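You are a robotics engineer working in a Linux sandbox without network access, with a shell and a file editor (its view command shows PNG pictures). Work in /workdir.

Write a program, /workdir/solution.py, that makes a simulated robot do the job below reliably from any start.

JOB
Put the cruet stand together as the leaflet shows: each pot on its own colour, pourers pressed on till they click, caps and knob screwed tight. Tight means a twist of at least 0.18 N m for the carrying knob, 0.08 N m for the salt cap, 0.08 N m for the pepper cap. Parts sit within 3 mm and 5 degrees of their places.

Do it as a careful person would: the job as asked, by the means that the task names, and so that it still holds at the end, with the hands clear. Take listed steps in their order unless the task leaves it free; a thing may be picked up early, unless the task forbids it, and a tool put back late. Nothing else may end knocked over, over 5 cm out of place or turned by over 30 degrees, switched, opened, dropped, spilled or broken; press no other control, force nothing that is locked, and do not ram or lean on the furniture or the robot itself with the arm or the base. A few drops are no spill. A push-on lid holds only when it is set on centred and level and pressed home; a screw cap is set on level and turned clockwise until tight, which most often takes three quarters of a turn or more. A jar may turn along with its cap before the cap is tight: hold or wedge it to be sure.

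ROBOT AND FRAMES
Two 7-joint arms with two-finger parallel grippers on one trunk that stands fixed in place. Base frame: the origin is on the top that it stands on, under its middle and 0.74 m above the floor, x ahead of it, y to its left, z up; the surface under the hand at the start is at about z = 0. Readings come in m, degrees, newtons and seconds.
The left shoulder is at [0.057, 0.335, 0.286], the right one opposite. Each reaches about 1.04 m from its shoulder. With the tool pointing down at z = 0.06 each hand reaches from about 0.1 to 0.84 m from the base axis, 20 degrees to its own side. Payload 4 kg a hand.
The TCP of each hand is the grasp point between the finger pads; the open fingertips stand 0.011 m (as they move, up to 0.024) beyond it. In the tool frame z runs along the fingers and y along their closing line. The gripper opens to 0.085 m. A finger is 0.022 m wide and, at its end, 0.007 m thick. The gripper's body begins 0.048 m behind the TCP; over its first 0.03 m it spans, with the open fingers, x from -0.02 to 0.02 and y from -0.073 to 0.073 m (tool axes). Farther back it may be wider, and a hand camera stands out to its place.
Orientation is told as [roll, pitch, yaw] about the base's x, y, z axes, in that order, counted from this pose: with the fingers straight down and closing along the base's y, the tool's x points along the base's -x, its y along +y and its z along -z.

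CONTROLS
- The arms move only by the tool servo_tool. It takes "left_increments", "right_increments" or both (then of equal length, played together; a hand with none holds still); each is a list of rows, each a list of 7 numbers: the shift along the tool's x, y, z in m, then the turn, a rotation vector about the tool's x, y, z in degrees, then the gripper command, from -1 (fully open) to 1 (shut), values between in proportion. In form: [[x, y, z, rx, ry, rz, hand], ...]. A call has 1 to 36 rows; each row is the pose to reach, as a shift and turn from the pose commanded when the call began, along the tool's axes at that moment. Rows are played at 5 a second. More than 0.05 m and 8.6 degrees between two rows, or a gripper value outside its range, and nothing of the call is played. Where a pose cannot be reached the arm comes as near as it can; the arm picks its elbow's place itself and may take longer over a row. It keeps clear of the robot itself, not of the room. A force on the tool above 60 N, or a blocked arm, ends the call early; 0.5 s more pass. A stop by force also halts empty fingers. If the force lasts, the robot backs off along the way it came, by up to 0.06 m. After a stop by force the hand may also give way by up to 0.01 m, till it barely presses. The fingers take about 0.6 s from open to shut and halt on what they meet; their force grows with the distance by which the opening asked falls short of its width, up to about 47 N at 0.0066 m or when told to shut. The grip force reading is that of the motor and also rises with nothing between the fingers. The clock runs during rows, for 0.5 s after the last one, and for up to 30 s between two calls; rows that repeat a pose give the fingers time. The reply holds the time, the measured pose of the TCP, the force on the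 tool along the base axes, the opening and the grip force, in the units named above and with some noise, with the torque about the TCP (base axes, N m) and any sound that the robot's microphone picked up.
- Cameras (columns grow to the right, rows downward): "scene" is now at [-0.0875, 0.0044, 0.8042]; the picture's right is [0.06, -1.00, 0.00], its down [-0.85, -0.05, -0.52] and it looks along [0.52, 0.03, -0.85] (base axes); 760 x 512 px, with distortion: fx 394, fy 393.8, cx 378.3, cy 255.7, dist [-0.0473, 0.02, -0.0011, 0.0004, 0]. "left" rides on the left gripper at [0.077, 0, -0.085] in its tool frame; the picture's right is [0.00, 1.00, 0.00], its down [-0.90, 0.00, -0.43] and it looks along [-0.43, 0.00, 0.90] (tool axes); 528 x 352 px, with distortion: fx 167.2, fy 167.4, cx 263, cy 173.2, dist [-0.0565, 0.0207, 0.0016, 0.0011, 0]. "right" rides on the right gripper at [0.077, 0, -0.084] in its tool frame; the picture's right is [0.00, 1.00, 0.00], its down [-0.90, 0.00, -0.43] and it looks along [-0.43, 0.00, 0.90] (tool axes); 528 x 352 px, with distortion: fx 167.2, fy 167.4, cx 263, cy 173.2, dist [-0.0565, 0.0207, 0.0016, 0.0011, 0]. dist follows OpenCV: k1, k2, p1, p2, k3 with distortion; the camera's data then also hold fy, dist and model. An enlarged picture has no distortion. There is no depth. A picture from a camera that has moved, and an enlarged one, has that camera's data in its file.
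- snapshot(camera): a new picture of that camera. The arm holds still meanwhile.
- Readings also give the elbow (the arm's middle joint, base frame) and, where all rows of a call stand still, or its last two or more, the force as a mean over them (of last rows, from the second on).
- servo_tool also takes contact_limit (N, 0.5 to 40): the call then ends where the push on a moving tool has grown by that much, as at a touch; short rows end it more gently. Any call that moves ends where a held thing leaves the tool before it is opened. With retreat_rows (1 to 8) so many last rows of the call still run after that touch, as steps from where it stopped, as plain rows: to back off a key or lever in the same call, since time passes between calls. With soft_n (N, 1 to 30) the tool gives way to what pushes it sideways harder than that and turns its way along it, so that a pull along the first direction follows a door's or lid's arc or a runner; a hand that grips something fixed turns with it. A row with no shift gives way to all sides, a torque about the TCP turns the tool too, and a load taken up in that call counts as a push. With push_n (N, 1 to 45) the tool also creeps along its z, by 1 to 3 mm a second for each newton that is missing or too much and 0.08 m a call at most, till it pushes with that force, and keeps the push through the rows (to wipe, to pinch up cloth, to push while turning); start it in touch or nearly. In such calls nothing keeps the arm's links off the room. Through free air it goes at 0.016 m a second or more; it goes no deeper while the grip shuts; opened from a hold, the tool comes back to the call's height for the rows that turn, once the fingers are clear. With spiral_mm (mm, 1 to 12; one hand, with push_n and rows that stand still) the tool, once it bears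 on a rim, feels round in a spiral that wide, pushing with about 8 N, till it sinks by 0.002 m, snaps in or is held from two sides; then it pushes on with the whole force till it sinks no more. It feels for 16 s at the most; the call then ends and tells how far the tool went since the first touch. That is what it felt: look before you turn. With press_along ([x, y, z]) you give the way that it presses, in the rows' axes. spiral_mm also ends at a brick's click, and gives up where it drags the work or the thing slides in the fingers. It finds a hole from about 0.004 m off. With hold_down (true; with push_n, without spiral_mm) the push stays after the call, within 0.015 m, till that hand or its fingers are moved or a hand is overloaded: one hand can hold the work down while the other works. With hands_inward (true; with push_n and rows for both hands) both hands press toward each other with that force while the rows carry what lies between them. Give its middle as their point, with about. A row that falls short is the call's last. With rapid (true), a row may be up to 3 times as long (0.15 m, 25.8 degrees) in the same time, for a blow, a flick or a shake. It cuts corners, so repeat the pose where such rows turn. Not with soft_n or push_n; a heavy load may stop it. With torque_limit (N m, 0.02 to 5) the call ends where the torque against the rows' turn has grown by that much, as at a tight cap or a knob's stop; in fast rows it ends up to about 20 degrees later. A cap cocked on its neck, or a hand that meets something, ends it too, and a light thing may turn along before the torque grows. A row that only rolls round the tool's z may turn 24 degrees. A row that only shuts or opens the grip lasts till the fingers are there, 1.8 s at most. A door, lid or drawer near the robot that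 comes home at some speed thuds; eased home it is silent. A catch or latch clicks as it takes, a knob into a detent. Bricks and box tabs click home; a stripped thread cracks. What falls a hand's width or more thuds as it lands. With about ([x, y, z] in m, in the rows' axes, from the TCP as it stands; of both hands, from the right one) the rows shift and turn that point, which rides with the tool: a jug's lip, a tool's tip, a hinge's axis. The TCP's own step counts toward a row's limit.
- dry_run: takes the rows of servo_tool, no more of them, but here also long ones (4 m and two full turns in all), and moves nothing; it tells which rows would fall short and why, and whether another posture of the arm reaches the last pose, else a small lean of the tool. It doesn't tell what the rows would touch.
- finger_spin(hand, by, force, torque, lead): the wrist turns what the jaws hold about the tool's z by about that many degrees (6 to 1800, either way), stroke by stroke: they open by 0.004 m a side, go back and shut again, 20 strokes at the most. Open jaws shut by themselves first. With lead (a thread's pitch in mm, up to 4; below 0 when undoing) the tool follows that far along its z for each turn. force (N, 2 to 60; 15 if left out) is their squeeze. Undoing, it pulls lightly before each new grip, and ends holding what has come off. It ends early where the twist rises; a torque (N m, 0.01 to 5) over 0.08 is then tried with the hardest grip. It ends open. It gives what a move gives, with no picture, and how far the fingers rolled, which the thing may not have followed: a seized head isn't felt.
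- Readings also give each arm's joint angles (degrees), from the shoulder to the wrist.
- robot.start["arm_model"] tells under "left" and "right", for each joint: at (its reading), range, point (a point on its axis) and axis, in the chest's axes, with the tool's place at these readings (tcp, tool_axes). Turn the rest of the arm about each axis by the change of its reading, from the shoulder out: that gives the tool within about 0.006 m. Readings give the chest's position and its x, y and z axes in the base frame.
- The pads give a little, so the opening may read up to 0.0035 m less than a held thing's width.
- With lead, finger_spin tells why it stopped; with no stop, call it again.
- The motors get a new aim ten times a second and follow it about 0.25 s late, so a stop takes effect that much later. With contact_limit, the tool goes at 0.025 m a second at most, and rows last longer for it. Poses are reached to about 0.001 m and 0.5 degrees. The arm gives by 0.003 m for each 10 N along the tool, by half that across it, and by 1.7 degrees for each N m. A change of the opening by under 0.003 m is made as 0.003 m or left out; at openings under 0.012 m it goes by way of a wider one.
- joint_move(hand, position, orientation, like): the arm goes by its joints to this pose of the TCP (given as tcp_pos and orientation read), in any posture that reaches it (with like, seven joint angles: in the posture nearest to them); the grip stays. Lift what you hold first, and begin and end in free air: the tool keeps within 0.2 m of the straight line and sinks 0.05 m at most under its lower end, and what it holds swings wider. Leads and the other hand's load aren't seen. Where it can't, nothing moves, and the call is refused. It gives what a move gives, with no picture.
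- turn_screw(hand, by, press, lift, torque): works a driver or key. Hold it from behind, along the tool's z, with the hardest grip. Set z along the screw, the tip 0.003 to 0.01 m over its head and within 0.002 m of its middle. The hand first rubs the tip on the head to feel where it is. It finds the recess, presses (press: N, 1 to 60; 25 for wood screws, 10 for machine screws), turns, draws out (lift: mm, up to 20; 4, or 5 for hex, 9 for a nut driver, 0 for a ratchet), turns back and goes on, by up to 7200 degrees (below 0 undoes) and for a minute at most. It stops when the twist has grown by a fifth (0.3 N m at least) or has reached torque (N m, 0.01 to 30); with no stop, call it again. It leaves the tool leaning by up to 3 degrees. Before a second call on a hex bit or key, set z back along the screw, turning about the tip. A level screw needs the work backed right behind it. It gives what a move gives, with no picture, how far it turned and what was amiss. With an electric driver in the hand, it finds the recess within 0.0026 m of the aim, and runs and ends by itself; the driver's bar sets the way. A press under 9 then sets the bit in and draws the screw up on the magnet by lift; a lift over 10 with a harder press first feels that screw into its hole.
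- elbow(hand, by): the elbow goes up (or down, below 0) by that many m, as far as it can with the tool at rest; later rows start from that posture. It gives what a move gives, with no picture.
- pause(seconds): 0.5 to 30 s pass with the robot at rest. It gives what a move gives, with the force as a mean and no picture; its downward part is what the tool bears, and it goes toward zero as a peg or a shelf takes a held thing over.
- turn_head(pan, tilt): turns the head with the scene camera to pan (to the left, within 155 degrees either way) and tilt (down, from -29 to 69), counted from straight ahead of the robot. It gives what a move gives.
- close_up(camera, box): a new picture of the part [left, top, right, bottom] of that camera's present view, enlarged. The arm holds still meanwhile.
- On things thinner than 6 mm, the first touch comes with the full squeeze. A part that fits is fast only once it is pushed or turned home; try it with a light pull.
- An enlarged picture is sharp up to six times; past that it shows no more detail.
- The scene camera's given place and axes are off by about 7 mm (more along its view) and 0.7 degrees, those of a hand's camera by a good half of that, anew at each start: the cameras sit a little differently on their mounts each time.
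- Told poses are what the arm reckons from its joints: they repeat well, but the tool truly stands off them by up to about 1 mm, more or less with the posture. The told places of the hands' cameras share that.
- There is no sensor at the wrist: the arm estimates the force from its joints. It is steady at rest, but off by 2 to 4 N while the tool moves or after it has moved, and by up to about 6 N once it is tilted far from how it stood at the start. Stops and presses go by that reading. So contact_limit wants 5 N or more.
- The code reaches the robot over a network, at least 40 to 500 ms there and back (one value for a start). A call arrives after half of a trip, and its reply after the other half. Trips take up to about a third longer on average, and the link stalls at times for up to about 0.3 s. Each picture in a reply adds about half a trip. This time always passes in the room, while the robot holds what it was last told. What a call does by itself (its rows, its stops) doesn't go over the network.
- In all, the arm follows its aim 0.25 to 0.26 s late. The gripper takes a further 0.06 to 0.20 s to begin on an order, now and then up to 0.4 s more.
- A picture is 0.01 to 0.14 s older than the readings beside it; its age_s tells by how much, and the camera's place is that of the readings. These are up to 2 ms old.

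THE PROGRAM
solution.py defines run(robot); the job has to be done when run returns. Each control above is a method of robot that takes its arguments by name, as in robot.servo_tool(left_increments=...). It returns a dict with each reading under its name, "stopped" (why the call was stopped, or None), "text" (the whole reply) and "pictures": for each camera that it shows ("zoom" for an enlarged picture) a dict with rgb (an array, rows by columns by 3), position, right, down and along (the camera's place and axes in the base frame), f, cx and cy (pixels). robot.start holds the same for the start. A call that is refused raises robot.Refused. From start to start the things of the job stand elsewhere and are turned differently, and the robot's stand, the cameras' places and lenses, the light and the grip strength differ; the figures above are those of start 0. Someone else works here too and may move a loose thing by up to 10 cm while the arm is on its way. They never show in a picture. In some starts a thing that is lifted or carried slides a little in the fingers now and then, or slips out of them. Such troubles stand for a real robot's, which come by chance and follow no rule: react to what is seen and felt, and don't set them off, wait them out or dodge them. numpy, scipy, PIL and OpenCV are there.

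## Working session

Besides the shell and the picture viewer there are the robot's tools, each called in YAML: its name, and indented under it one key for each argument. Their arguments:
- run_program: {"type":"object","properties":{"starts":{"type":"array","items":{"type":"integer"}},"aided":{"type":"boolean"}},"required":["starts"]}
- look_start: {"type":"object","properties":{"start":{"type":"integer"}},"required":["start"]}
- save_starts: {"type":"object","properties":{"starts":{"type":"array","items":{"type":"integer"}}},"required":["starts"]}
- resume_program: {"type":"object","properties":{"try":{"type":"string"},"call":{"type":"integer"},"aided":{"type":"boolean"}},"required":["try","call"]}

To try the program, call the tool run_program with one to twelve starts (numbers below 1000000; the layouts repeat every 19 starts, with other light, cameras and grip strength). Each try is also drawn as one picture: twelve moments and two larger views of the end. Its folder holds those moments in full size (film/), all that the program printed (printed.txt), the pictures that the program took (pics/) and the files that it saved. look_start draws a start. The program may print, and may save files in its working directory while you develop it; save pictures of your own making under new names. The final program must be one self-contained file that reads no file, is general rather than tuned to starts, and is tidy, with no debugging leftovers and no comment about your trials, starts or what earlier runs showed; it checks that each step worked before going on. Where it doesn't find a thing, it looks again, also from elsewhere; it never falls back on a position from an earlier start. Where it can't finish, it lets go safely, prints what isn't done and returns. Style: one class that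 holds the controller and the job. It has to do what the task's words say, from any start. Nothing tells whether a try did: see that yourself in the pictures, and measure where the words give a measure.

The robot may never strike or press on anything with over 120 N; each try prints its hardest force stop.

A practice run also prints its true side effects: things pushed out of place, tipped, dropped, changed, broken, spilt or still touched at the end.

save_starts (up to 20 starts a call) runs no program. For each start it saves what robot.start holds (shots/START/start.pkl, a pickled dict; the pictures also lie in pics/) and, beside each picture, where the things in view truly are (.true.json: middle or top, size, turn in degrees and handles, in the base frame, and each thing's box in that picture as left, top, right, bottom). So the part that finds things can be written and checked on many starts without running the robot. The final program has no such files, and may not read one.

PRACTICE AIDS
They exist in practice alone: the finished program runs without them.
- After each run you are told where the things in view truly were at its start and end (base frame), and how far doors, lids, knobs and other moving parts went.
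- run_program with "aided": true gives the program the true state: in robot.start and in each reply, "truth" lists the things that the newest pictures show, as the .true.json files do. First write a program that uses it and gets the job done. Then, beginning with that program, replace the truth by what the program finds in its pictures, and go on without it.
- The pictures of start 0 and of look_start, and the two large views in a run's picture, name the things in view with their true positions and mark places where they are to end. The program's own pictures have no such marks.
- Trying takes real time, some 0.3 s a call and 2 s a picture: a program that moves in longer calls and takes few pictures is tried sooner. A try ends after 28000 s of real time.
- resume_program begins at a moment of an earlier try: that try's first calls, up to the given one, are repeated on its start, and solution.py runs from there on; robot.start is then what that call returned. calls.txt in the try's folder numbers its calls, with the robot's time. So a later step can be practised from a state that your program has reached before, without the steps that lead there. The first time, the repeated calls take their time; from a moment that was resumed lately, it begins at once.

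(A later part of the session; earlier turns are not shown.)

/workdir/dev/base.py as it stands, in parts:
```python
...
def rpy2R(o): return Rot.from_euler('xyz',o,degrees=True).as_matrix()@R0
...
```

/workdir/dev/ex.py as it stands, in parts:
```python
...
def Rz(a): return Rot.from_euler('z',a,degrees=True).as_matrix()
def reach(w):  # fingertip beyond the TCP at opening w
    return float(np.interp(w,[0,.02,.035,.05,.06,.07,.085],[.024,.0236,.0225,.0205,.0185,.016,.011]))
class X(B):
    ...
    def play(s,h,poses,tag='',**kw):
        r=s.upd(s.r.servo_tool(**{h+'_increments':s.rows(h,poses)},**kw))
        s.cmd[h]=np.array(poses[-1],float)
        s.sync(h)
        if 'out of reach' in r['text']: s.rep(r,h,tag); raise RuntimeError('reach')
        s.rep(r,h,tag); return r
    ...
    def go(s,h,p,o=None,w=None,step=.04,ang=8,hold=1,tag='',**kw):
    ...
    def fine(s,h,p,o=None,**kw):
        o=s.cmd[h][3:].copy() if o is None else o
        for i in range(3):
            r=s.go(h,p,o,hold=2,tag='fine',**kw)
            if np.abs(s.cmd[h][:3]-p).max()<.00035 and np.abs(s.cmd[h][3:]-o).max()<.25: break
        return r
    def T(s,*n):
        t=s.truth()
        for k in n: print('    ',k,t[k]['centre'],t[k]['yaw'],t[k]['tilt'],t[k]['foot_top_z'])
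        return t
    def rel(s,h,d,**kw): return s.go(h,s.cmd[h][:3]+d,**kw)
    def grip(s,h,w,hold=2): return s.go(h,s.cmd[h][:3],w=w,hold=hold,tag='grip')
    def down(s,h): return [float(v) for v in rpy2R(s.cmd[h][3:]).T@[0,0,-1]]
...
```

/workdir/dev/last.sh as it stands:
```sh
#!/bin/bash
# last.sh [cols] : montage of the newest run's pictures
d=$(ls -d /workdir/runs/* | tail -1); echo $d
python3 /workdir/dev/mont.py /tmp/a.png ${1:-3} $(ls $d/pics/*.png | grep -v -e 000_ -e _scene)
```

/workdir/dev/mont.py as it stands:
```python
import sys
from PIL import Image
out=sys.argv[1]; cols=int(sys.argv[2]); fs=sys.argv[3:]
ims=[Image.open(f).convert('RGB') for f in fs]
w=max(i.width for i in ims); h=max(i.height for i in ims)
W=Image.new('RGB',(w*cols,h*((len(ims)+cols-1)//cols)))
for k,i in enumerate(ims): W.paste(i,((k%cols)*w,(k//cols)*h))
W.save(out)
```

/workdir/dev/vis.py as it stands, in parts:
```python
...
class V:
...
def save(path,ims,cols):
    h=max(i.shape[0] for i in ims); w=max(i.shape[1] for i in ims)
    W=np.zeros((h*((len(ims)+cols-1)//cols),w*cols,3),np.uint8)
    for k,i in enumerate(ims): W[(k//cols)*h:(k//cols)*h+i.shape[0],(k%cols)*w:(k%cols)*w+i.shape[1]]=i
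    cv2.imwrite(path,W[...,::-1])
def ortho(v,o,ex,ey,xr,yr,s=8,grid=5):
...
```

resume_program:
  try: "009_start3"
  call: 56
  aided: true

```text
start 3: the program ran to its end; ended at 482 s after 95 calls; force stops 0; side effects: none; picture: runs/012_start3/film.png
truly, at the start (base frame, m): cruet stand foot middle [0.492, -0.03, 0.079], turned 88.0 degrees; holder plate middle [0.437, -0.29, 0.012], turned 90.0 degrees; handle sleeve middle [0.4, 0.3, 0.054], turned 90.0 degrees; oil cruet middle [0.553, -0.352, 0.059], turned 90.0 degrees; vinegar cruet middle [0.553, -0.228, 0.059], turned 90.0 degrees; salt shaker middle [0.47, 0.16, 0.034], turned 90.0 degrees; pepper shaker middle [0.47, 0.23, 0.034], turned 90.0 degrees; piri-piri bottle middle [0.4, 0.16, 0.047], turned 90.0 degrees; toothpick pot middle [0.4, 0.23, 0.041], turned 90.0 degrees; carrying knob middle [0.51, 0.314, 0.019], turned 113.0 degrees; oil pourer middle [0.613, -0.318, 0.023], turned 90.0 degrees; vinegar pourer middle [0.613, -0.262, 0.023], turned 90.0 degrees; salt cap middle [0.545, 0.16, 0.011], turned 90.0 degrees; pepper cap middle [0.529, 0.223, 0.011], turned 91.0 degrees; shaker tray middle [0.505, 0.23, 0.013], turned 90.0 degrees; cruet stand leaflet middle [0.186, 0.003, 0.133], turned 96.0 degrees
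truly, at the end (base frame, m): cruet stand foot middle [0.492, -0.029, 0.079], turned 88.0 degrees; holder plate middle [0.493, -0.03, 0.038], turned 88.0 degrees; handle sleeve middle [0.493, -0.029, 0.096], turned 90.0 degrees; oil cruet middle [0.461, -0.074, 0.061], turned 88.0 degrees; vinegar cruet middle [0.464, 0.019, 0.061], turned 94.0 degrees; salt shaker middle [0.47, 0.16, 0.034], turned 90.0 degrees; pepper shaker middle [0.47, 0.23, 0.034], turned 90.0 degrees; piri-piri bottle middle [0.4, 0.16, 0.047], turned 90.0 degrees; toothpick pot middle [0.4, 0.23, 0.041], turned 90.0 degrees; carrying knob middle [0.492, -0.029, 0.161], turned 104.0 degrees; oil pourer middle [0.461, -0.074, 0.125], turned 147.0 degrees; vinegar pourer middle [0.464, 0.019, 0.125], turned -151.0 degrees; salt cap middle [0.545, 0.16, 0.011], turned 90.0 degrees; pepper cap middle [0.529, 0.223, 0.011], turned 91.0 degrees; cruet tray middle [0.505, -0.29, 0.006], turned 90.0 degrees; shaker tray middle [0.505, 0.23, 0.013], turned 90.0 degrees
 r [464.8, 20.2, 146.4] [0.3, 0.2, -59.6] F [-9.6, -9.5, 40.5] Tz -0.3 w 0.0116 12.6 ['heard: snap']
     vinegar pourer [0.465, 0.02, 0.125] -151.0 1 [0.106, 0.144]
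 461.4  r [464.0, 18.7, 217.2] [-0.1, 0.0, -59.6] F [-2.2, -1.1, 1.4] Tz -0.06 w 0.0125 0.2 ['stopped in row 3 (right hand): the held thing left the tool; the commanded pose is now the measured one']
     vinegar pourer [0.464, 0.019, 0.125] -151.0 0 [0.106, 0.144]
 466.4  r [450.1, -150.3, 329.7] [-0.3, 0.0, 180.0] F [-2.8, -0.9, 0.5] Tz 0.0 w 0.0345 0.2 
 470.1  l [450.0, 79.8, 359.6] [0.1, -45.1, -90.1] F [1.3, -2.4, 1.3] Tz 0.01 w 0.0444 0.0 
 474.3  r [450.2, -150.2, 329.9] [0.1, -0.2, -89.9] F [-0.4, -0.5, 0.7] Tz 0.06 w 0.0345 0.0 
 478.6  l [449.4, 350.6, 300.6] [-0.1, 0.1, 179.8] F [1.5, -2.2, 0.8] Tz 0.08 w 0.0444 0.1 
 482.1  r [449.1, -299.7, 301.0] [-0.1, -0.2, 179.8] F [-0.6, -0.1, 0.3] Tz -0.04 w 0.0853 0.0
```

```bash
cd /workdir; dev/last.sh 4; cut -c1-220 runs/012*/printed.txt | tail -n +4| grep -v '^ *$' | grep -e push -e spiral -e TOUCH -e '^     [a-z]' -e heard -e Error -e reach; tail -1 runs/012*/calls.txt
```

```text
/workdir/runs/012_start3
 316.9  r [460.4, -74.8, 120.9] [0.3, -0.3, -126.8] F [-0.8, -0.5, 1.7] Tz 0.05 w 0.0244 38.1 ['stopped in row 11 (right hand): TOUCH']
     oil cruet [0.461, -0.075, 0.061] 90.0 0 [0.006, 0.116]
     cruet stand foot [0.492, -0.029, 0.079] 88.0 0 [0.0, 0.157]
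 342.8  r [464.8, 18.5, 148.0] [-0.4, -0.1, -57.1] F [-2.1, -0.8, -0.3] Tz 0.01 w 0.0244 37.8 ['stopped in row 4 (right hand): TOUCH']
 362.3 spiral r [463.9, 15.9, 120.5] [0.3, 0.6, -53.8] F [-3.7, 2.3, 7.9] Tz 0.1 w 0.0244 37.3 ['the right tool went since the first touch: [-0.0003, -0.0023, 0.0003]']
     vinegar cruet [0.464, 0.017, 0.062] 94.0 2 [0.006, 0.118]
     cruet stand foot [0.492, -0.029, 0.079] 88.0 0 [0.0, 0.157]
     oil pourer [0.613, -0.318, 0.023] 90.0 0 [0.004, 0.042]
     oil pourer [0.546, -0.246, 0.023] 92.0 0 [0.004, 0.042]
 393.1  r [460.5, -75.4, 133.6] [-0.1, 0.2, -125.5] F [-1.7, -1.5, 0.3] Tz -0.01 w 0.0261 37.9 ['stopped in row 7 (right hand): TOUCH']
     oil pourer [0.461, -0.076, 0.126] 147.0 0 [0.107, 0.145]
 400.6  r [460.4, -74.5, 148.4] [0.0, -0.3, -125.6] F [-2.1, -1.6, 2.0] Tz -0.08 w 0.0119 0.3 ['stopped in row 4 (right hand): TOUCH']
 403.4 push r [461.1, -74.1, 148.0] [0.2, 0.0, -125.5] F [-3.8, -3.2, 15.5] Tz -0.01 w 0.0119 0.4 
 405.6 push r [461.0, -73.9, 147.9] [0.2, 0.1, -125.5] F [-4.1, -3.8, 19.5] Tz 0.0 w 0.0119 1.0 
 407.7 push r [461.2, -73.6, 147.7] [0.2, 0.4, -125.5] F [-5.2, -4.3, 24.9] Tz 0.04 w 0.0125 1.2 
 409.9 push r [461.6, -73.3, 146.7] [0.2, 0.4, -125.6] F [-6.7, -5.5, 30.4] Tz -0.07 w 0.0128 2.3 ['heard: snap']
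 412.0 push r [462.0, -72.3, 146.8] [0.3, 0.6, -125.6] F [-8.3, -5.4, 39.8] Tz -0.01 w 0.0116 12.8 
     oil pourer [0.462, -0.073, 0.125] 147.0 1 [0.106, 0.145]
     oil pourer [0.46, -0.074, 0.125] 147.0 0 [0.106, 0.144]
     vinegar pourer [0.613, -0.262, 0.023] 90.0 0 [0.004, 0.042]
     vinegar pourer [0.613, -0.262, 0.023] 90.0 0 [0.004, 0.042]
 440.6  r [464.0, 19.4, 133.9] [-0.1, 0.0, -59.8] F [-1.2, -0.6, 1.7] Tz 0.11 w 0.0261 37.9 ['stopped in row 7 (right hand): TOUCH']
     vinegar pourer [0.464, 0.018, 0.126] -150.0 0 [0.107, 0.145]
 448.1  r [464.1, 19.0, 148.5] [0.2, 0.0, -59.3] F [-1.5, -2.9, 0.3] Tz 0.07 w 0.0119 0.0 ['stopped in row 4 (right hand): TOUCH']
 450.9 push r [464.8, 19.5, 147.8] [0.5, 0.0, -59.3] F [-3.5, -4.1, 14.7] Tz 0.05 w 0.0119 0.2 
 453.0 push r [465.0, 19.7, 147.6] [0.5, 0.0, -59.3] F [-4.7, -5.7, 20.0] Tz 0.05 w 0.0125 1.4 
 455.2 push r [465.1, 19.9, 147.6] [0.5, 0.0, -59.3] F [-5.5, -6.5, 24.7] Tz 0.05 w 0.0125 2.1 
 457.3 push r [465.0, 20.1, 147.4] [0.5, 0.0, -59.3] F [-6.7, -8.0, 29.9] Tz 0.06 w 0.0128 3.3 
 459.4 push r [464.8, 20.2, 146.4] [0.3, 0.2, -59.6] F [-9.6, -9.5, 40.5] Tz -0.3 w 0.0116 12.6 ['heard: snap']
     vinegar pourer [0.465, 0.02, 0.125] -151.0 1 [0.106, 0.144]
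     vinegar pourer [0.464, 0.019, 0.125] -151.0 0 [0.106, 0.144]
151 482.1 s servo_tool
```

```bash
cd /workdir; ls; ls dev runs; cat dev/base.py dev/ex.py dev/vis.py; cat solution.py
```

```text
dev
pics
runs
shots
solution.py
start0
dev:
__pycache__
base.py
ex.py
last.sh
m1.py
m2.py
mont.py
vis.py

runs:
002_start3
003_start3
004_start3
005_start3
006_start3
007_start3
008_start3
009_start3
010_start3
011_start3
012_start3
import numpy as np, cv2, pickle, os, sys
from scipy.spatial.transform import Rotation as Rot
R0=np.diag([-1.,1.,-1.])
def rpy2R(o): return Rot.from_euler('xyz',o,degrees=True).as_matrix()@R0
def R2rpy(R): return Rot.from_matrix(R@R0).as_euler('xyz',degrees=True)
class B:
    def __init__(s,robot):
        s.r=robot; s.last=robot.start; s.g={'left':-1,'right':-1}; s.n=0
    def pose(s,h): return np.array(s.last[h+'_tcp_pos']),rpy2R(s.last[h+'_orientation'])
    def upd(s,r):
        s.last={**s.last,**r}; return r
    def move(s,h,p,o=None,g=None,step=0.04,ang=8,hold=1,**kw):
        for _ in range(5):
            p0,Ra=s.pose(h); Rb=Ra if o is None else (rpy2R(o) if np.shape(o)==(3,) else o)
            if g is not None: s.g[h]=g
            d=Ra.T@(np.array(p)-p0); rv=Rot.from_matrix(Ra.T@Rb).as_rotvec(degrees=True)
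            n=max(1,int(np.ceil(max(np.linalg.norm(d)/step,np.linalg.norm(rv)/ang))))
            rows=[[*(d*i/n),*(rv*i/n),s.g[h]] for i in range(1,n+1)]
            rows+= [rows[-1]]*hold
            rows=[[float(x) for x in r] for r in rows]
            r=s.upd(s.r.servo_tool(**{h+'_increments':rows[:36]},**kw))
            if len(rows)<=36 or r['stopped']: break
        return r
    def show(s,r,h):
        print(r.get('clock'),h,r[h+'_tcp_pos'],r[h+'_orientation'],'F',r[h+'_force'],'T',r[h+'_wrist_torque'],'w',r[h+'_grip_width'],r[h+'_grasp_force'],'J',r[h+'_joint angles'],r['stopped'],list(r.get('pictures',{})))
def proj(p,X):
    d=np.array(X)-p['position']; x=(d@p['right'])/(d@p['along']); y=(d@p['down'])/(d@p['along'])
    if 'dist' in p and p['dist'] is not None:
        k1,k2,p1,p2,k3=p['dist']; r2=x*x+y*y; f=1+k1*r2+k2*r2*r2
        x,y=x*f+2*p1*x*y+p2*(r2+2*x*x),y*f+p1*(r2+2*y*y)+2*p2*x*y
    return p['cx']+p['f']*x,p['cy']+p.get('fy',p['f'])*y
def campose(b,h):
    p,R=b.pose(h); s=b.r.start; p0,Rs=np.array(s[h+'_tcp_pos']),rpy2R(s[h+'_orientation']); c=s['pictures'][h]
    T=R@Rs.T
    return {**c,'position':p+T@(c['position']-p0),'right':T@c['right'],'down':T@c['down'],'along':T@c['along']}
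def zoom(b,h,X,half):
    p=campose(b,h) if h!='scene' else b.r.start['pictures']['scene']
    u,v=proj(p,X); d=(np.array(X)-p['position'])@p['along']; w=half*p['f']/d
    H,W=p['rgb'].shape[:2]
    box=[max(0,int(u-w*1.5)),int(max(0,v-w)),min(W,int(u+w*1.5)),min(H,int(v+w))]
    try:
        r=b.r.close_up(camera=h,box=box); print('zoom',box,r['text'][:12]); return r
    except b.r.Refused as e: print('refused',box,e)
from base import *
def Rz(a): return Rot.from_euler('z',a,degrees=True).as_matrix()
def reach(w):  # fingertip beyond the TCP at opening w
    return float(np.interp(w,[0,.02,.035,.05,.06,.07,.085],[.024,.0236,.0225,.0205,.0185,.016,.011]))
class X(B):
    def __init__(s,robot,g=None):
        super().__init__(robot); s.cmd={}
        if g: s.g.update(g)
        for h in('left','right'): s.cmd[h]=np.r_[s.last[h+'_tcp_pos'],s.last[h+'_orientation']]
        if s.cmd['left'][5]<-45: s.cmd['left'][5]+=360
        if s.cmd['right'][5]>45: s.cmd['right'][5]-=360
        s.pl=[]
    def sync(s,h):
        m=np.r_[s.last[h+'_tcp_pos'],s.last[h+'_orientation']]; m[5]+=360*round((s.cmd[h][5]-m[5])/360); s.cmd[h]=m
    def rows(s,h,poses):
        p0,Ra=s.cmd[h][:3],rpy2R(s.cmd[h][3:])
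        return [[float(v) for v in [*(Ra.T@(q[:3]-p0)),*Rot.from_matrix(Ra.T@rpy2R(q[3:])).as_rotvec(degrees=True),s.g[h]]] for q in poses]
    def play(s,h,poses,tag='',**kw):
        r=s.upd(s.r.servo_tool(**{h+'_increments':s.rows(h,poses)},**kw))
        s.cmd[h]=np.array(poses[-1],float)
        s.sync(h)
        if 'out of reach' in r['text']: s.rep(r,h,tag); raise RuntimeError('reach')
        s.rep(r,h,tag); return r
    def rep(s,r,h,tag=''):
        std=('clock','left_','right_','chest','head pan','left joints','right joints')
        ex=[l.replace('the force on the tool changed by as much as was asked; the commanded pose now lies on the row\'s line, as far along as the tool got','TOUCH') for l in r['text'].split('\n') if not l.startswith(std)]
        print('%6.1f'%r['clock'],tag,h[0],np.round(np.array(r[h+'_tcp_pos'])*1e3,1).tolist(),r[h+'_orientation'],'F',r[h+'_force'],'Tz',r[h+'_wrist_torque'][2],'w',r[h+'_grip_width'],r[h+'_grasp_force'],ex or '')
    def go(s,h,p,o=None,w=None,step=.04,ang=8,hold=1,tag='',**kw):
        q=np.r_[p,s.cmd[h][3:] if o is None else o]; a=s.cmd[h].copy()
        if w is not None: s.g[h]=float(np.clip(1-2*w/.085,-1,1))
        n=max(1,int(np.ceil(max(np.linalg.norm(q[:3]-a[:3])/step,np.linalg.norm(q[3:]-a[3:])/ang))))
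        P=[a+(q-a)*i/n for i in range(1,n+1)]+[q]*hold
        k=20 if abs(q[5]-a[5])>160 else 36
        for i in range(0,len(P),k):
            r=s.play(h,P[i:i+k],tag,**kw)
            if r['stopped']: break
        return r
    def fine(s,h,p,o=None,**kw):
        o=s.cmd[h][3:].copy() if o is None else o
        for i in range(3):
            r=s.go(h,p,o,hold=2,tag='fine',**kw)
            if np.abs(s.cmd[h][:3]-p).max()<.00035 and np.abs(s.cmd[h][3:]-o).max()<.25: break
        return r
    def T(s,*n):
        t=s.truth()
        for k in n: print('    ',k,t[k]['centre'],t[k]['yaw'],t[k]['tilt'],t[k]['foot_top_z'])
        return t
    def rel(s,h,d,**kw): return s.go(h,s.cmd[h][:3]+d,**kw)
    def grip(s,h,w,hold=2): return s.go(h,s.cmd[h][:3],w=w,hold=hold,tag='grip')
    def down(s,h): return [float(v) for v in rpy2R(s.cmd[h][3:]).T@[0,0,-1]]
    def Z(s,h,X,half,tag=''):
        p,R=s.pose(h)
        if not hasattr(s,'cam0'): s.cam0=pickle.load(open('/workdir/shots/3/start.pkl','rb'))
        st=s.cam0; c=st['pictures'][h]; T=R@rpy2R(st[h+'_orientation']).T
        c={**c,'position':p+T@(c['position']-st[h+'_tcp_pos']),'right':T@c['right'],'down':T@c['down'],'along':T@c['along']}
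        u,v=proj(c,X); d=(np.array(X)-c['position'])@c['along']; w=half*c['f']/d
        box=[max(0,int(u-w*1.5)),int(max(0,v-w)),min(528,int(u+w*1.5)),min(352,int(v+w))]
        r=s.r.close_up(camera=h,box=box); s.pl.append((tag,h,r['pictures']['zoom'],s.pose(h))); pickle.dump(s.pl,open('log.pkl','wb'))
        return r
    def truth(s,r=None):
        r=r or s.r.snapshot(camera='scene'); T=r['truth']
        T=T if isinstance(T,list) else T['things']
        return {t['name']:t for t in T}
import numpy as np, cv2, pickle
from scipy.spatial.transform import Rotation as Rot
from scipy.optimize import least_squares
from scipy.ndimage import map_coordinates
class V:
    def __init__(s,p,d=None):
        s.p=p; s.rgb=p['rgb']; s.R0=np.array([p['right'],p['down'],p['along']]).T
        u,_,vt=np.linalg.svd(s.R0); s.R0=u@vt
        s.t0=np.array(p['position']); s.f=p['f']; s.c=np.array([p['cx'],p['cy']])
        s.img=cv2.GaussianBlur(s.rgb.astype(np.float32),(0,0),0.8); s.set(np.zeros(6) if d is None else d)
    def set(s,d):
        s.R=s.R0@Rot.from_rotvec(d[3:6]).as_matrix(); s.t=s.t0+s.R0@d[:3]; return s
    def proj(s,X):
        q=(np.asarray(X)-s.t)@s.R; return s.c+s.f*q[...,:2]/q[...,2:]
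    def back(s,uv,z):
        uv=np.asarray(uv,float); r=np.concatenate([(uv-s.c)/s.f,np.ones(uv.shape[:-1]+(1,))],-1)@s.R.T
        return s.t+r*((z-s.t[2])/r[...,2:])
    def edges(s,X,T,rng):
        uv=s.proj(X); t=s.proj(X+1e-4*T)-uv; t/=np.linalg.norm(t,axis=1,keepdims=True); n=np.c_[t[:,1],-t[:,0]]
        k=np.arange(-rng-1,rng+1.01,0.5); P=uv[:,None]+k[None,:,None]*n[:,None]
        c=cv2.remap(s.img,P[...,0].astype(np.float32),P[...,1].astype(np.float32),cv2.INTER_LINEAR,borderMode=cv2.BORDER_REPLICATE)
        g=np.linalg.norm(c[:,2:]-c[:,:-2],axis=2); i=g[:,1:-1].argmax(1)+1; a=np.arange(len(i))
        y0,y1,y2=g[a,i-1],g[a,i],g[a,i+1]; off=k[i+1]+0.5*np.clip(0.5*(y0-y2)/np.minimum(y0-2*y1+y2,-1e-6),-1,1)
        H,W=s.rgb.shape[:2]; ok=(uv[:,0]>3)&(uv[:,0]<W-4)&(uv[:,1]>3)&(uv[:,1]<H-4)&(y1>3)
        return uv+off[:,None]*n,n,ok
def circle(c,r,n=48):
    a=np.arange(n)*2*np.pi/n; return np.array(c)+r*np.c_[np.cos(a),np.sin(a),0*a],np.c_[-np.sin(a),np.cos(a),0*a]
def seg(a,b,n=20):
    a=np.array(a,float);b=np.array(b,float); t=np.linspace(0,1,n)[:,None]; return a+(b-a)*t,np.tile((b-a)/np.linalg.norm(b-a),(n,1))
def Rz(a): return Rot.from_euler('z',a,degrees=True).as_matrix()
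def draw(v,Xs,scale=2,col=(0,255,255)):
    im=cv2.resize(v.rgb,None,fx=scale,fy=scale,interpolation=cv2.INTER_CUBIC)
    for p in v.proj(Xs): 
        q=(p+0.5)*scale-0.5
        if 0<=q[0]<im.shape[1]-1 and 0<=q[1]<im.shape[0]-1: im[int(round(q[1])),int(round(q[0]))]=col
    return im
def save(path,ims,cols):
    h=max(i.shape[0] for i in ims); w=max(i.shape[1] for i in ims)
    W=np.zeros((h*((len(ims)+cols-1)//cols),w*cols,3),np.uint8)
    for k,i in enumerate(ims): W[(k//cols)*h:(k//cols)*h+i.shape[0],(k%cols)*w:(k%cols)*w+i.shape[1]]=i
    cv2.imwrite(path,W[...,::-1])
def ortho(v,o,ex,ey,xr,yr,s=8,grid=5):
    xs=np.arange(xr[0],xr[1],1/s); ys=np.arange(yr[1],yr[0],-1/s)
    P=np.array(o)+1e-3*(xs[None,:,None]*np.array(ex)+ys[:,None,None]*np.array(ey)); uv=v.proj(P).astype(np.float32)
    im=cv2.remap(v.rgb,uv[...,0],uv[...,1],cv2.INTER_CUBIC)
    im=(255*(im/255.)**0.7).astype(np.uint8)
    for x in range(int(np.ceil(xr[0]/grid))*grid,int(xr[1]),grid):
        for y in range(int(np.ceil(yr[0]/grid))*grid,int(yr[1]),grid):
            c=(int(round((x-xr[0])*s)),int(round((yr[1]-y)*s)))
            cv2.drawMarker(im,c,(0,255,255) if (x%10 or y%10) else (255,0,0),cv2.MARKER_CROSS,3 if (x or y) else 9)
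        if x%10==0: cv2.putText(im,str(x),(int((x-xr[0])*s)-8,im.shape[0]-3),0,.4,(0,0,255))
    for y in range(int(np.ceil(yr[0]/10))*10,int(yr[1]),10): cv2.putText(im,str(y),(1,int((yr[1]-y)*s)+4),0,.4,(0,0,255))
    return im
import json
from PIL import Image
def loadpic(path):
    p=json.load(open(path.replace('.png','.json'))); p={k:(np.array(v) if isinstance(v,list) else v) for k,v in p.items()}; p['rgb']=np.array(Image.open(path).convert('RGB')); return p
import sys,os
sys.path.insert(0,'/workdir/dev')
from ex import *
def run(robot):
    b=X(robot,{'left':0}); h='left'; T=b.T
    F=np.array([.4925,-.0295,0]); fy=88; RF=Rz(fy)
    b.rel(h,[0,0,.08]); b.go(h,[.45,.35,.3],[0,0,180])
    h='right'
    for name,C,u,off in(('oil cruet',[.553,-.352,0],-.046,.0012),('vinegar cruet',[.553,-.228,0],.046,.0025)):
        C=np.array(C); H=F+RF@[u,.032,0]
        yaw=np.degrees(np.arctan2(*(F-H)[1::-1])); yaw=yaw if yaw<0 else yaw-180
        o=[0,0,yaw]
        b.go(h,C+[0,0,.2],o,w=.05)
        C=np.array(b.truth()[name]['centre'])*[1,1,0]
        zg=.004+.091+reach(.025)
        b.go(h,C+[0,0,.2],o);b.go(h,C+[0,0,zg],o,step=.03); b.grip(h,0)
        b.go(h,C+[0,0,zg+.19],o,step=.03)
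        b.go(h,H+[0,0,zg+.19],o,step=.03); b.fine(h,H+[off,0,zg+.036],o,step=.02)
        b.go(h,H+[off,0,zg-.003],o,step=.004,contact_limit=5)
        if b.cmd[h][2]>zg+.01:
            b.play(h,[b.cmd[h]]*10,'spiral',push_n=10,spiral_mm=4)
        T(name,'cruet stand foot')
        b.grip(h,.05); b.rel(h,[0,0,.12])
    for name,C,u in(('oil pourer',[.613,-.318,0],-.046),('vinegar pourer',[.613,-.262,0],.046)):
        t=b.truth(); C=np.array(t[name]['centre'])*[1,1,0]; H=np.array(t[name.replace('pourer','cruet')]['centre'])*[1,1,0]
        yaw=np.degrees(np.arctan2(*(F-H)[1::-1])); yaw=yaw if yaw<0 else yaw-180
        o=[0,0,-180]
        b.go(h,C+[0,0,.23],o,w=.04)
        for i in range(2):
            C=np.array(T(name)[name]['centre'])*[1,1,0];b.go(h,C+[0,0,.08],o)
        zg=.004+.003+reach(.026)
        b.go(h,C+[0,0,zg],o,step=.03); b.grip(h,0)
        b.go(h,C+[0,0,.24],o,step=.03); o=[0,0,yaw]
        b.go(h,H+[0,0,.24],o); b.fine(h,H+[0,0,zg+.118],o,step=.02)
        b.go(h,H+[0,0,zg+.098],o,step=.003,contact_limit=6); T(name)
        b.grip(h,.036); b.go(h,H+[0,0,.107+.021+.0235],o); b.grip(h,.012)
        b.go(h,H+[0,0,.107+.005+.0235],o,step=.003,contact_limit=6)
        b.Z(h,H+[0,0,.12],.03)
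        for f in (15,20,25,30,40):
            b.play(h,[b.cmd[h]]*6,'push',push_n=f)
        T(name)
        b.rel(h,[0,0,.1]); T(name)
    b.go(h,[.45,-.15,.33],[0,0,-180],w=.034)
    b.go('left',[.45,.08,.36],[0,-45,270])
    b.Z('left',[.45,-.15,.40],.13,'gy')
    b.go(h,[.45,-.15,.33],[0,0,-90])
    b.Z('left',[.45,-.15,.40],.13,'gx')
    b.go('left',[.45,.35,.3],[0,0,180])
    b.go(h,[.45,-.3,.3],[0,0,-180],w=.085)
    print(' '*1600)
```

View /tmp/a.png

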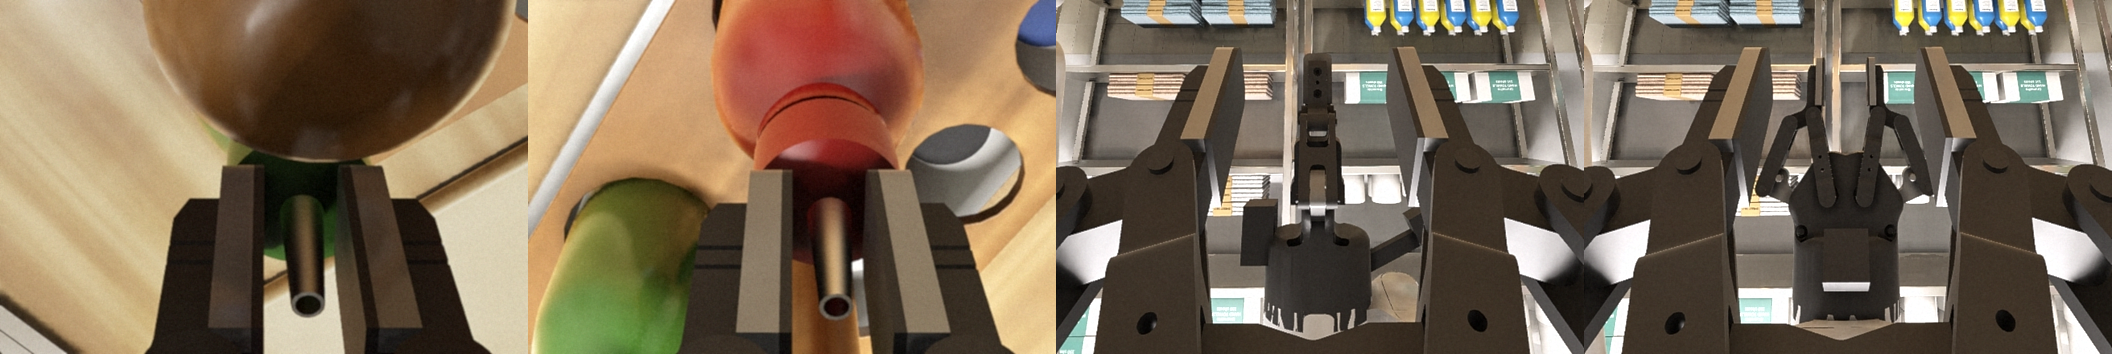

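```bash
cd /workdir/dev; cat > /tmp/g.py <<'E'
import sys; sys.path.insert(0,'/workdir/dev')
from vis import *
L=pickle.load(open('/workdir/runs/012_start3/log.pkl','rb'))
x=np.load('/tmp/x1.npy')
ims=[]
for tag,h,p,pose in L:
    if tag in('gy','gx'):
        v=V(p,x[6:12])
        ims.append(ortho(v,[.45,-.15,.33],[1,0,0],[0,0,1],[-110,110],[-30,170],s=4,grid=10))
save('/tmp/a.png',ims,2)
E
python3 /tmp/g.py
```

```text
(no output)
```

View /tmp/a.png

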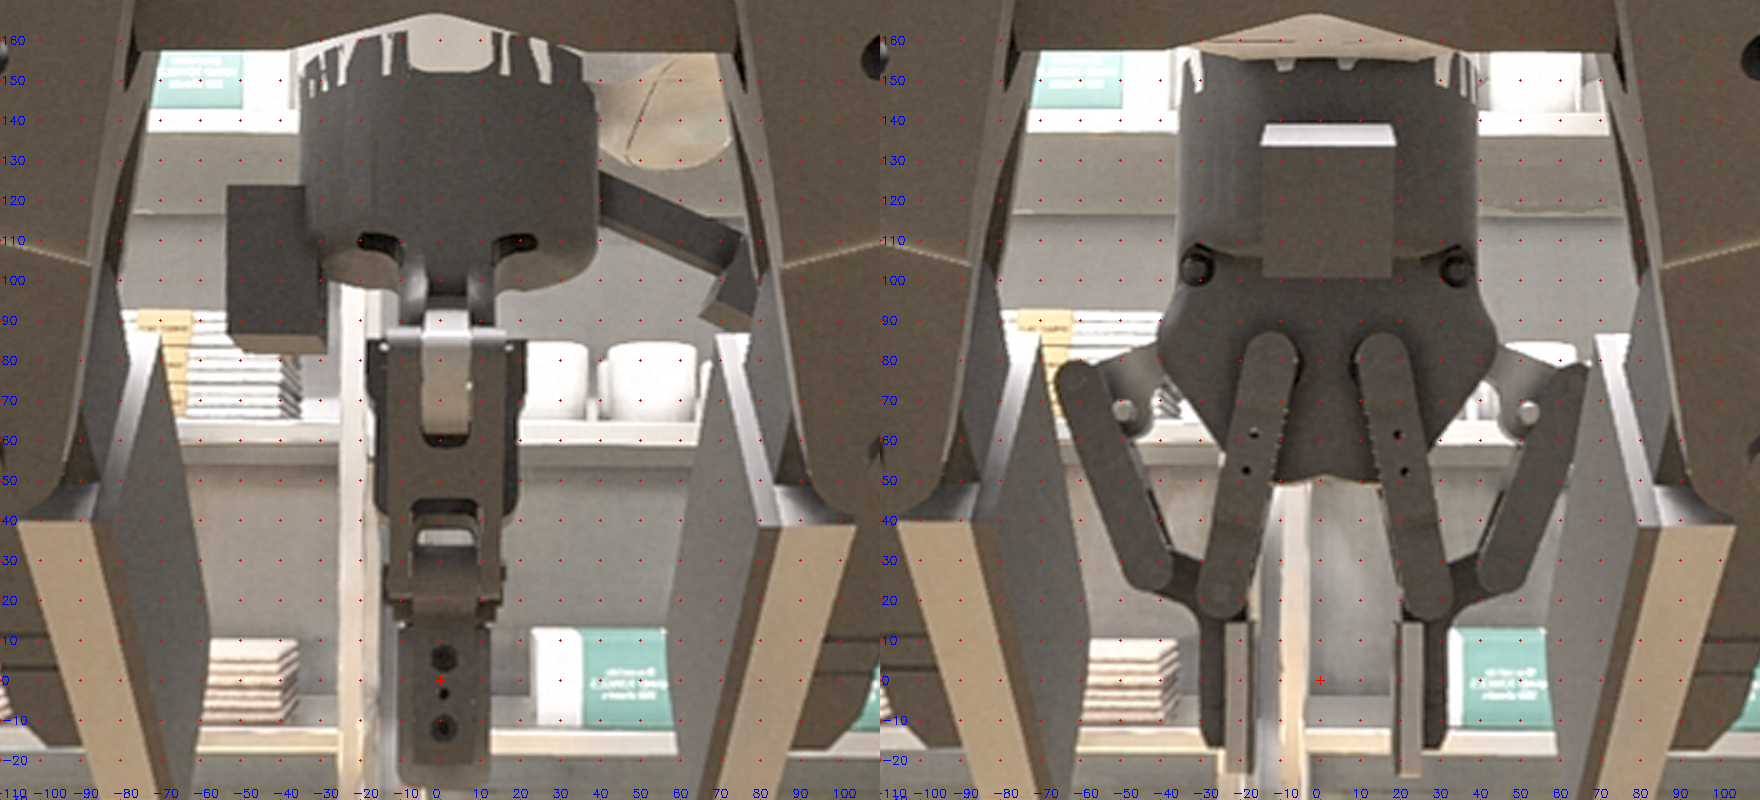

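```bash
cd /workdir; ls runs/012_start3 runs/009_start3; tail -5 runs/012_start3/calls.txt; grep -n -i -E "spin|twist" runs/009_start3/printed.txt | cut -c1-600 | head; python3 -c "
import json
t=json.load(open('shots/3/pics/000_scene.true.json'))
for k in (t if isinstance(t,list) else t['things']): print(k)
"
```

```text
runs/009_start3:
calls.txt
film
film.png
log.pkl
pics
printed.txt
solution.py

runs/012_start3:
calls.txt
film
film.png
log.pkl
pics
printed.txt
solution.py
147 470.5 s close_up
148 474.3 s servo_tool
149 474.7 s close_up
150 478.6 s servo_tool
151 482.1 s servo_tool
20: 151.4 spin l [491.6, -30.0, 185.8] [0.4, -0.5, -0.5] F [-0.6, -1.0, 0.1] Tz 0.12 w 0.0444 0.1 J [19, 47, -44, 71, 32, 75, 118] ['fingers rolled: 720.0', 'strokes: 5']
22: 211.2 spin l [492.2, -29.5, 184.5] [-0.4, -0.6, -0.9] F [0.7, -2.4, -0.5] Tz 0.1 w 0.0444 0.0 J [19, 46, -41, 72, 30, 72, 121] ['fingers rolled: 720.0', 'strokes: 5']
24: 272.2 spin l [492.1, -29.5, 182.6] [-0.7, -0.5, -1.6] F [0.6, -1.7, 0.6] Tz 0.11 w 0.0444 0.1 J [19, 46, -41, 72, 30, 72, 122] ['fingers rolled: 720.0', 'strokes: 5']
26: 285.4 spin l [492.1, -29.6, 182.5] [-0.6, -0.6, -7.8] F [1.6, -2.3, 0.2] Tz 0.2 w 0.0444 0.1 J [19, 46, -42, 72, 31, 72, 127] ['fingers rolled: 1.0', 'strokes: 2', 'stopped: the twist at the wrist rose to the torque asked for']
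{'name': 'cruet stand foot', 'centre': [0.492, -0.03, 0.079], 'size': [0.216, 0.134, 0.157], 'yaw': 88.0, 'tilt': 0, 'foot_top_z': [0.0, 0.157], 'box': [366, 230, 434, 281]}
{'name': 'holder plate', 'centre': [0.437, -0.29, 0.012], 'size': [0.208, 0.126, 0.016], 'yaw': 90.0, 'tilt': 0, 'foot_top_z': [0.004, 0.02], 'box': [448, 261, 518, 301]}
{'name': 'handle sleeve', 'centre': [0.4, 0.3, 0.054], 'size': [0.018, 0.018, 0.1], 'yaw': 90.0, 'tilt': 0, 'foot_top_z': [0.004, 0.104], 'box': [286, 256, 299, 280]}
{'name': 'oil cruet', 'centre': [0.553, -0.352, 0.059], 'size': [0.048, 0.048, 0.11], 'yaw': 90.0, 'tilt': 0, 'foot_top_z': [0.004, 0.114], 'box': [489, 230, 510, 258]}
{'name': 'vinegar cruet', 'centre': [0.553, -0.228, 0.059], 'size': [0.048, 0.048, 0.11], 'yaw': 90.0, 'tilt': 0, 'foot_top_z': [0.004, 0.114], 'box': [452, 227, 472, 256]}
{'name': 'salt shaker', 'centre': [0.47, 0.16, 0.034], 'size': [0.034, 0.034, 0.06], 'yaw': 90.0, 'tilt': 0, 'foot_top_z': [0.004, 0.064], 'box': [336, 248, 348, 267]}
{'name': 'pepper shaker', 'centre': [0.47, 0.23, 0.034], 'size': [0.034, 0.034, 0.06], 'yaw': 90.0, 'tilt': 0, 'foot_top_z': [0.004, 0.064], 'box': [314, 247, 327, 265]}
{'name': 'piri-piri bottle', 'centre': [0.4, 0.16, 0.047], 'size': [0.034, 0.034, 0.086], 'yaw': 90.0, 'tilt': 0, 'foot_top_z': [0.004, 0.09], 'box': [332, 263, 344, 285]}
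{'name': 'toothpick pot', 'centre': [0.4, 0.23, 0.041], 'size': [0.034, 0.034, 0.073], 'yaw': 90.0, 'tilt': 0, 'foot_top_z': [0.004, 0.077], 'box': [309, 263, 323, 283]}
{'name': 'carrying knob', 'centre': [0.51, 0.314, 0.019], 'size': [0.03, 0.03, 0.03], 'yaw': 113.0, 'tilt': 0, 'foot_top_z': [0.004, 0.035], 'box': [293, 242, 303, 252]}
{'name': 'oil pourer', 'centre': [0.613, -0.318, 0.023], 'size': [0.026, 0.026, 0.038], 'yaw': 90.0, 'tilt': 0, 'foot_top_z': [0.004, 0.042], 'box': [480, 231, 488, 242]}
{'name': 'vinegar pourer', 'centre': [0.613, -0.262, 0.023], 'size': [0.026, 0.026, 0.038], 'yaw': 90.0, 'tilt': 0, 'foot_top_z': [0.004, 0.042]}
{'name': 'salt cap', 'centre': [0.545, 0.16, 0.011], 'size': [0.034, 0.034, 0.014], 'yaw': 90.0, 'tilt': 0, 'foot_top_z': [0.004, 0.018], 'box': [341, 238, 351, 248]}
{'name': 'pepper cap', 'centre': [0.529, 0.223, 0.011], 'size': [0.034, 0.034, 0.014], 'yaw': 91.0, 'tilt': 0, 'foot_top_z': [0.004, 0.018], 'box': [321, 241, 332, 251]}
{'name': 'shaker tray', 'centre': [0.505, 0.23, 0.013], 'size': [0.23, 0.3, 0.026], 'yaw': 90.0, 'tilt': 0, 'foot_top_z': [0.0, 0.026], 'box': [278, 216, 362, 294]}
{'name': 'cruet stand leaflet', 'centre': [0.186, 0.003, 0.133], 'size': [0.42, 0.193, 0.265], 'yaw': 96.0, 'tilt': 0, 'foot_top_z': [0.0, 0.265], 'box': [279, 317, 498, 392]}
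```

```bash
cd /workdir; cat > solution.py <<'E'
import sys,os
sys.path.insert(0,'/workdir/dev')
from ex import *
def run(robot):
    b=X(robot,{'left':0}); T=b.T
    F=np.array([.4925,-.0295,0]); fy=88; RF=Rz(fy)
    def tcp(P,o,w): return np.array(P)-rpy2R(o)[:,2]*(reach(w)-.008)
    for h,name,C,u,py,park in(('left','pepper shaker',[.47,.23,0],.027,45,[.45,.35,.3]),('right','salt shaker',[.47,.16,0],-.027,-45,[.45,-.3,.3])):
        C=np.array(C); H=F+RF@[u,-.036,0]
        yaw=np.degrees(np.arctan2(*(F-H)[1::-1]))-180; yaw=(yaw+180)%360-180
        o=[0,12,py]
        b.go(h,np.r_[b.cmd[h][:2],.33]); b.go(h,C+[0,0,.3],o,w=.048)
        C=np.array(T(name)[name]['centre'])*[1,1,0]
        zg=.004+.046
        b.go(h,tcp(C+[0,0,.12],o,.034),o);b.go(h,tcp(C+[0,0,zg],o,.034),o,step=.02); b.grip(h,0)
        b.go(h,tcp(C+[0,0,zg+.2],o,.034),o,step=.03); o=[0,12,yaw]
        b.go(h,tcp(H+[0,0,zg+.2],o,.034),o,step=.03); b.go(h,tcp(H+[0,0,zg+.04],o,.034),o,step=.02,contact_limit=8); T(name)
        b.fine(h,tcp(H+[0,0,zg+.036],o,.034),o); T(name)
        b.go(h,tcp(H+[0,0,zg-.003],o,.034),o,step=.004,contact_limit=5); T(name)
        if b.cmd[h][2]>tcp(H+[0,0,zg+.01],o,.034)[2]:
            b.play(h,[b.cmd[h]]*10,'spiral',push_n=10,spiral_mm=4,press_along=b.down(h))
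        T(name,'cruet stand foot')
        b.grip(h,.041); b.rel(h,[0,0,.2]); b.go(h,park,[0,0,yaw])
    T('salt shaker','pepper shaker','cruet stand foot')
    print(' '*1600)
E
```

```text
(no output)
```

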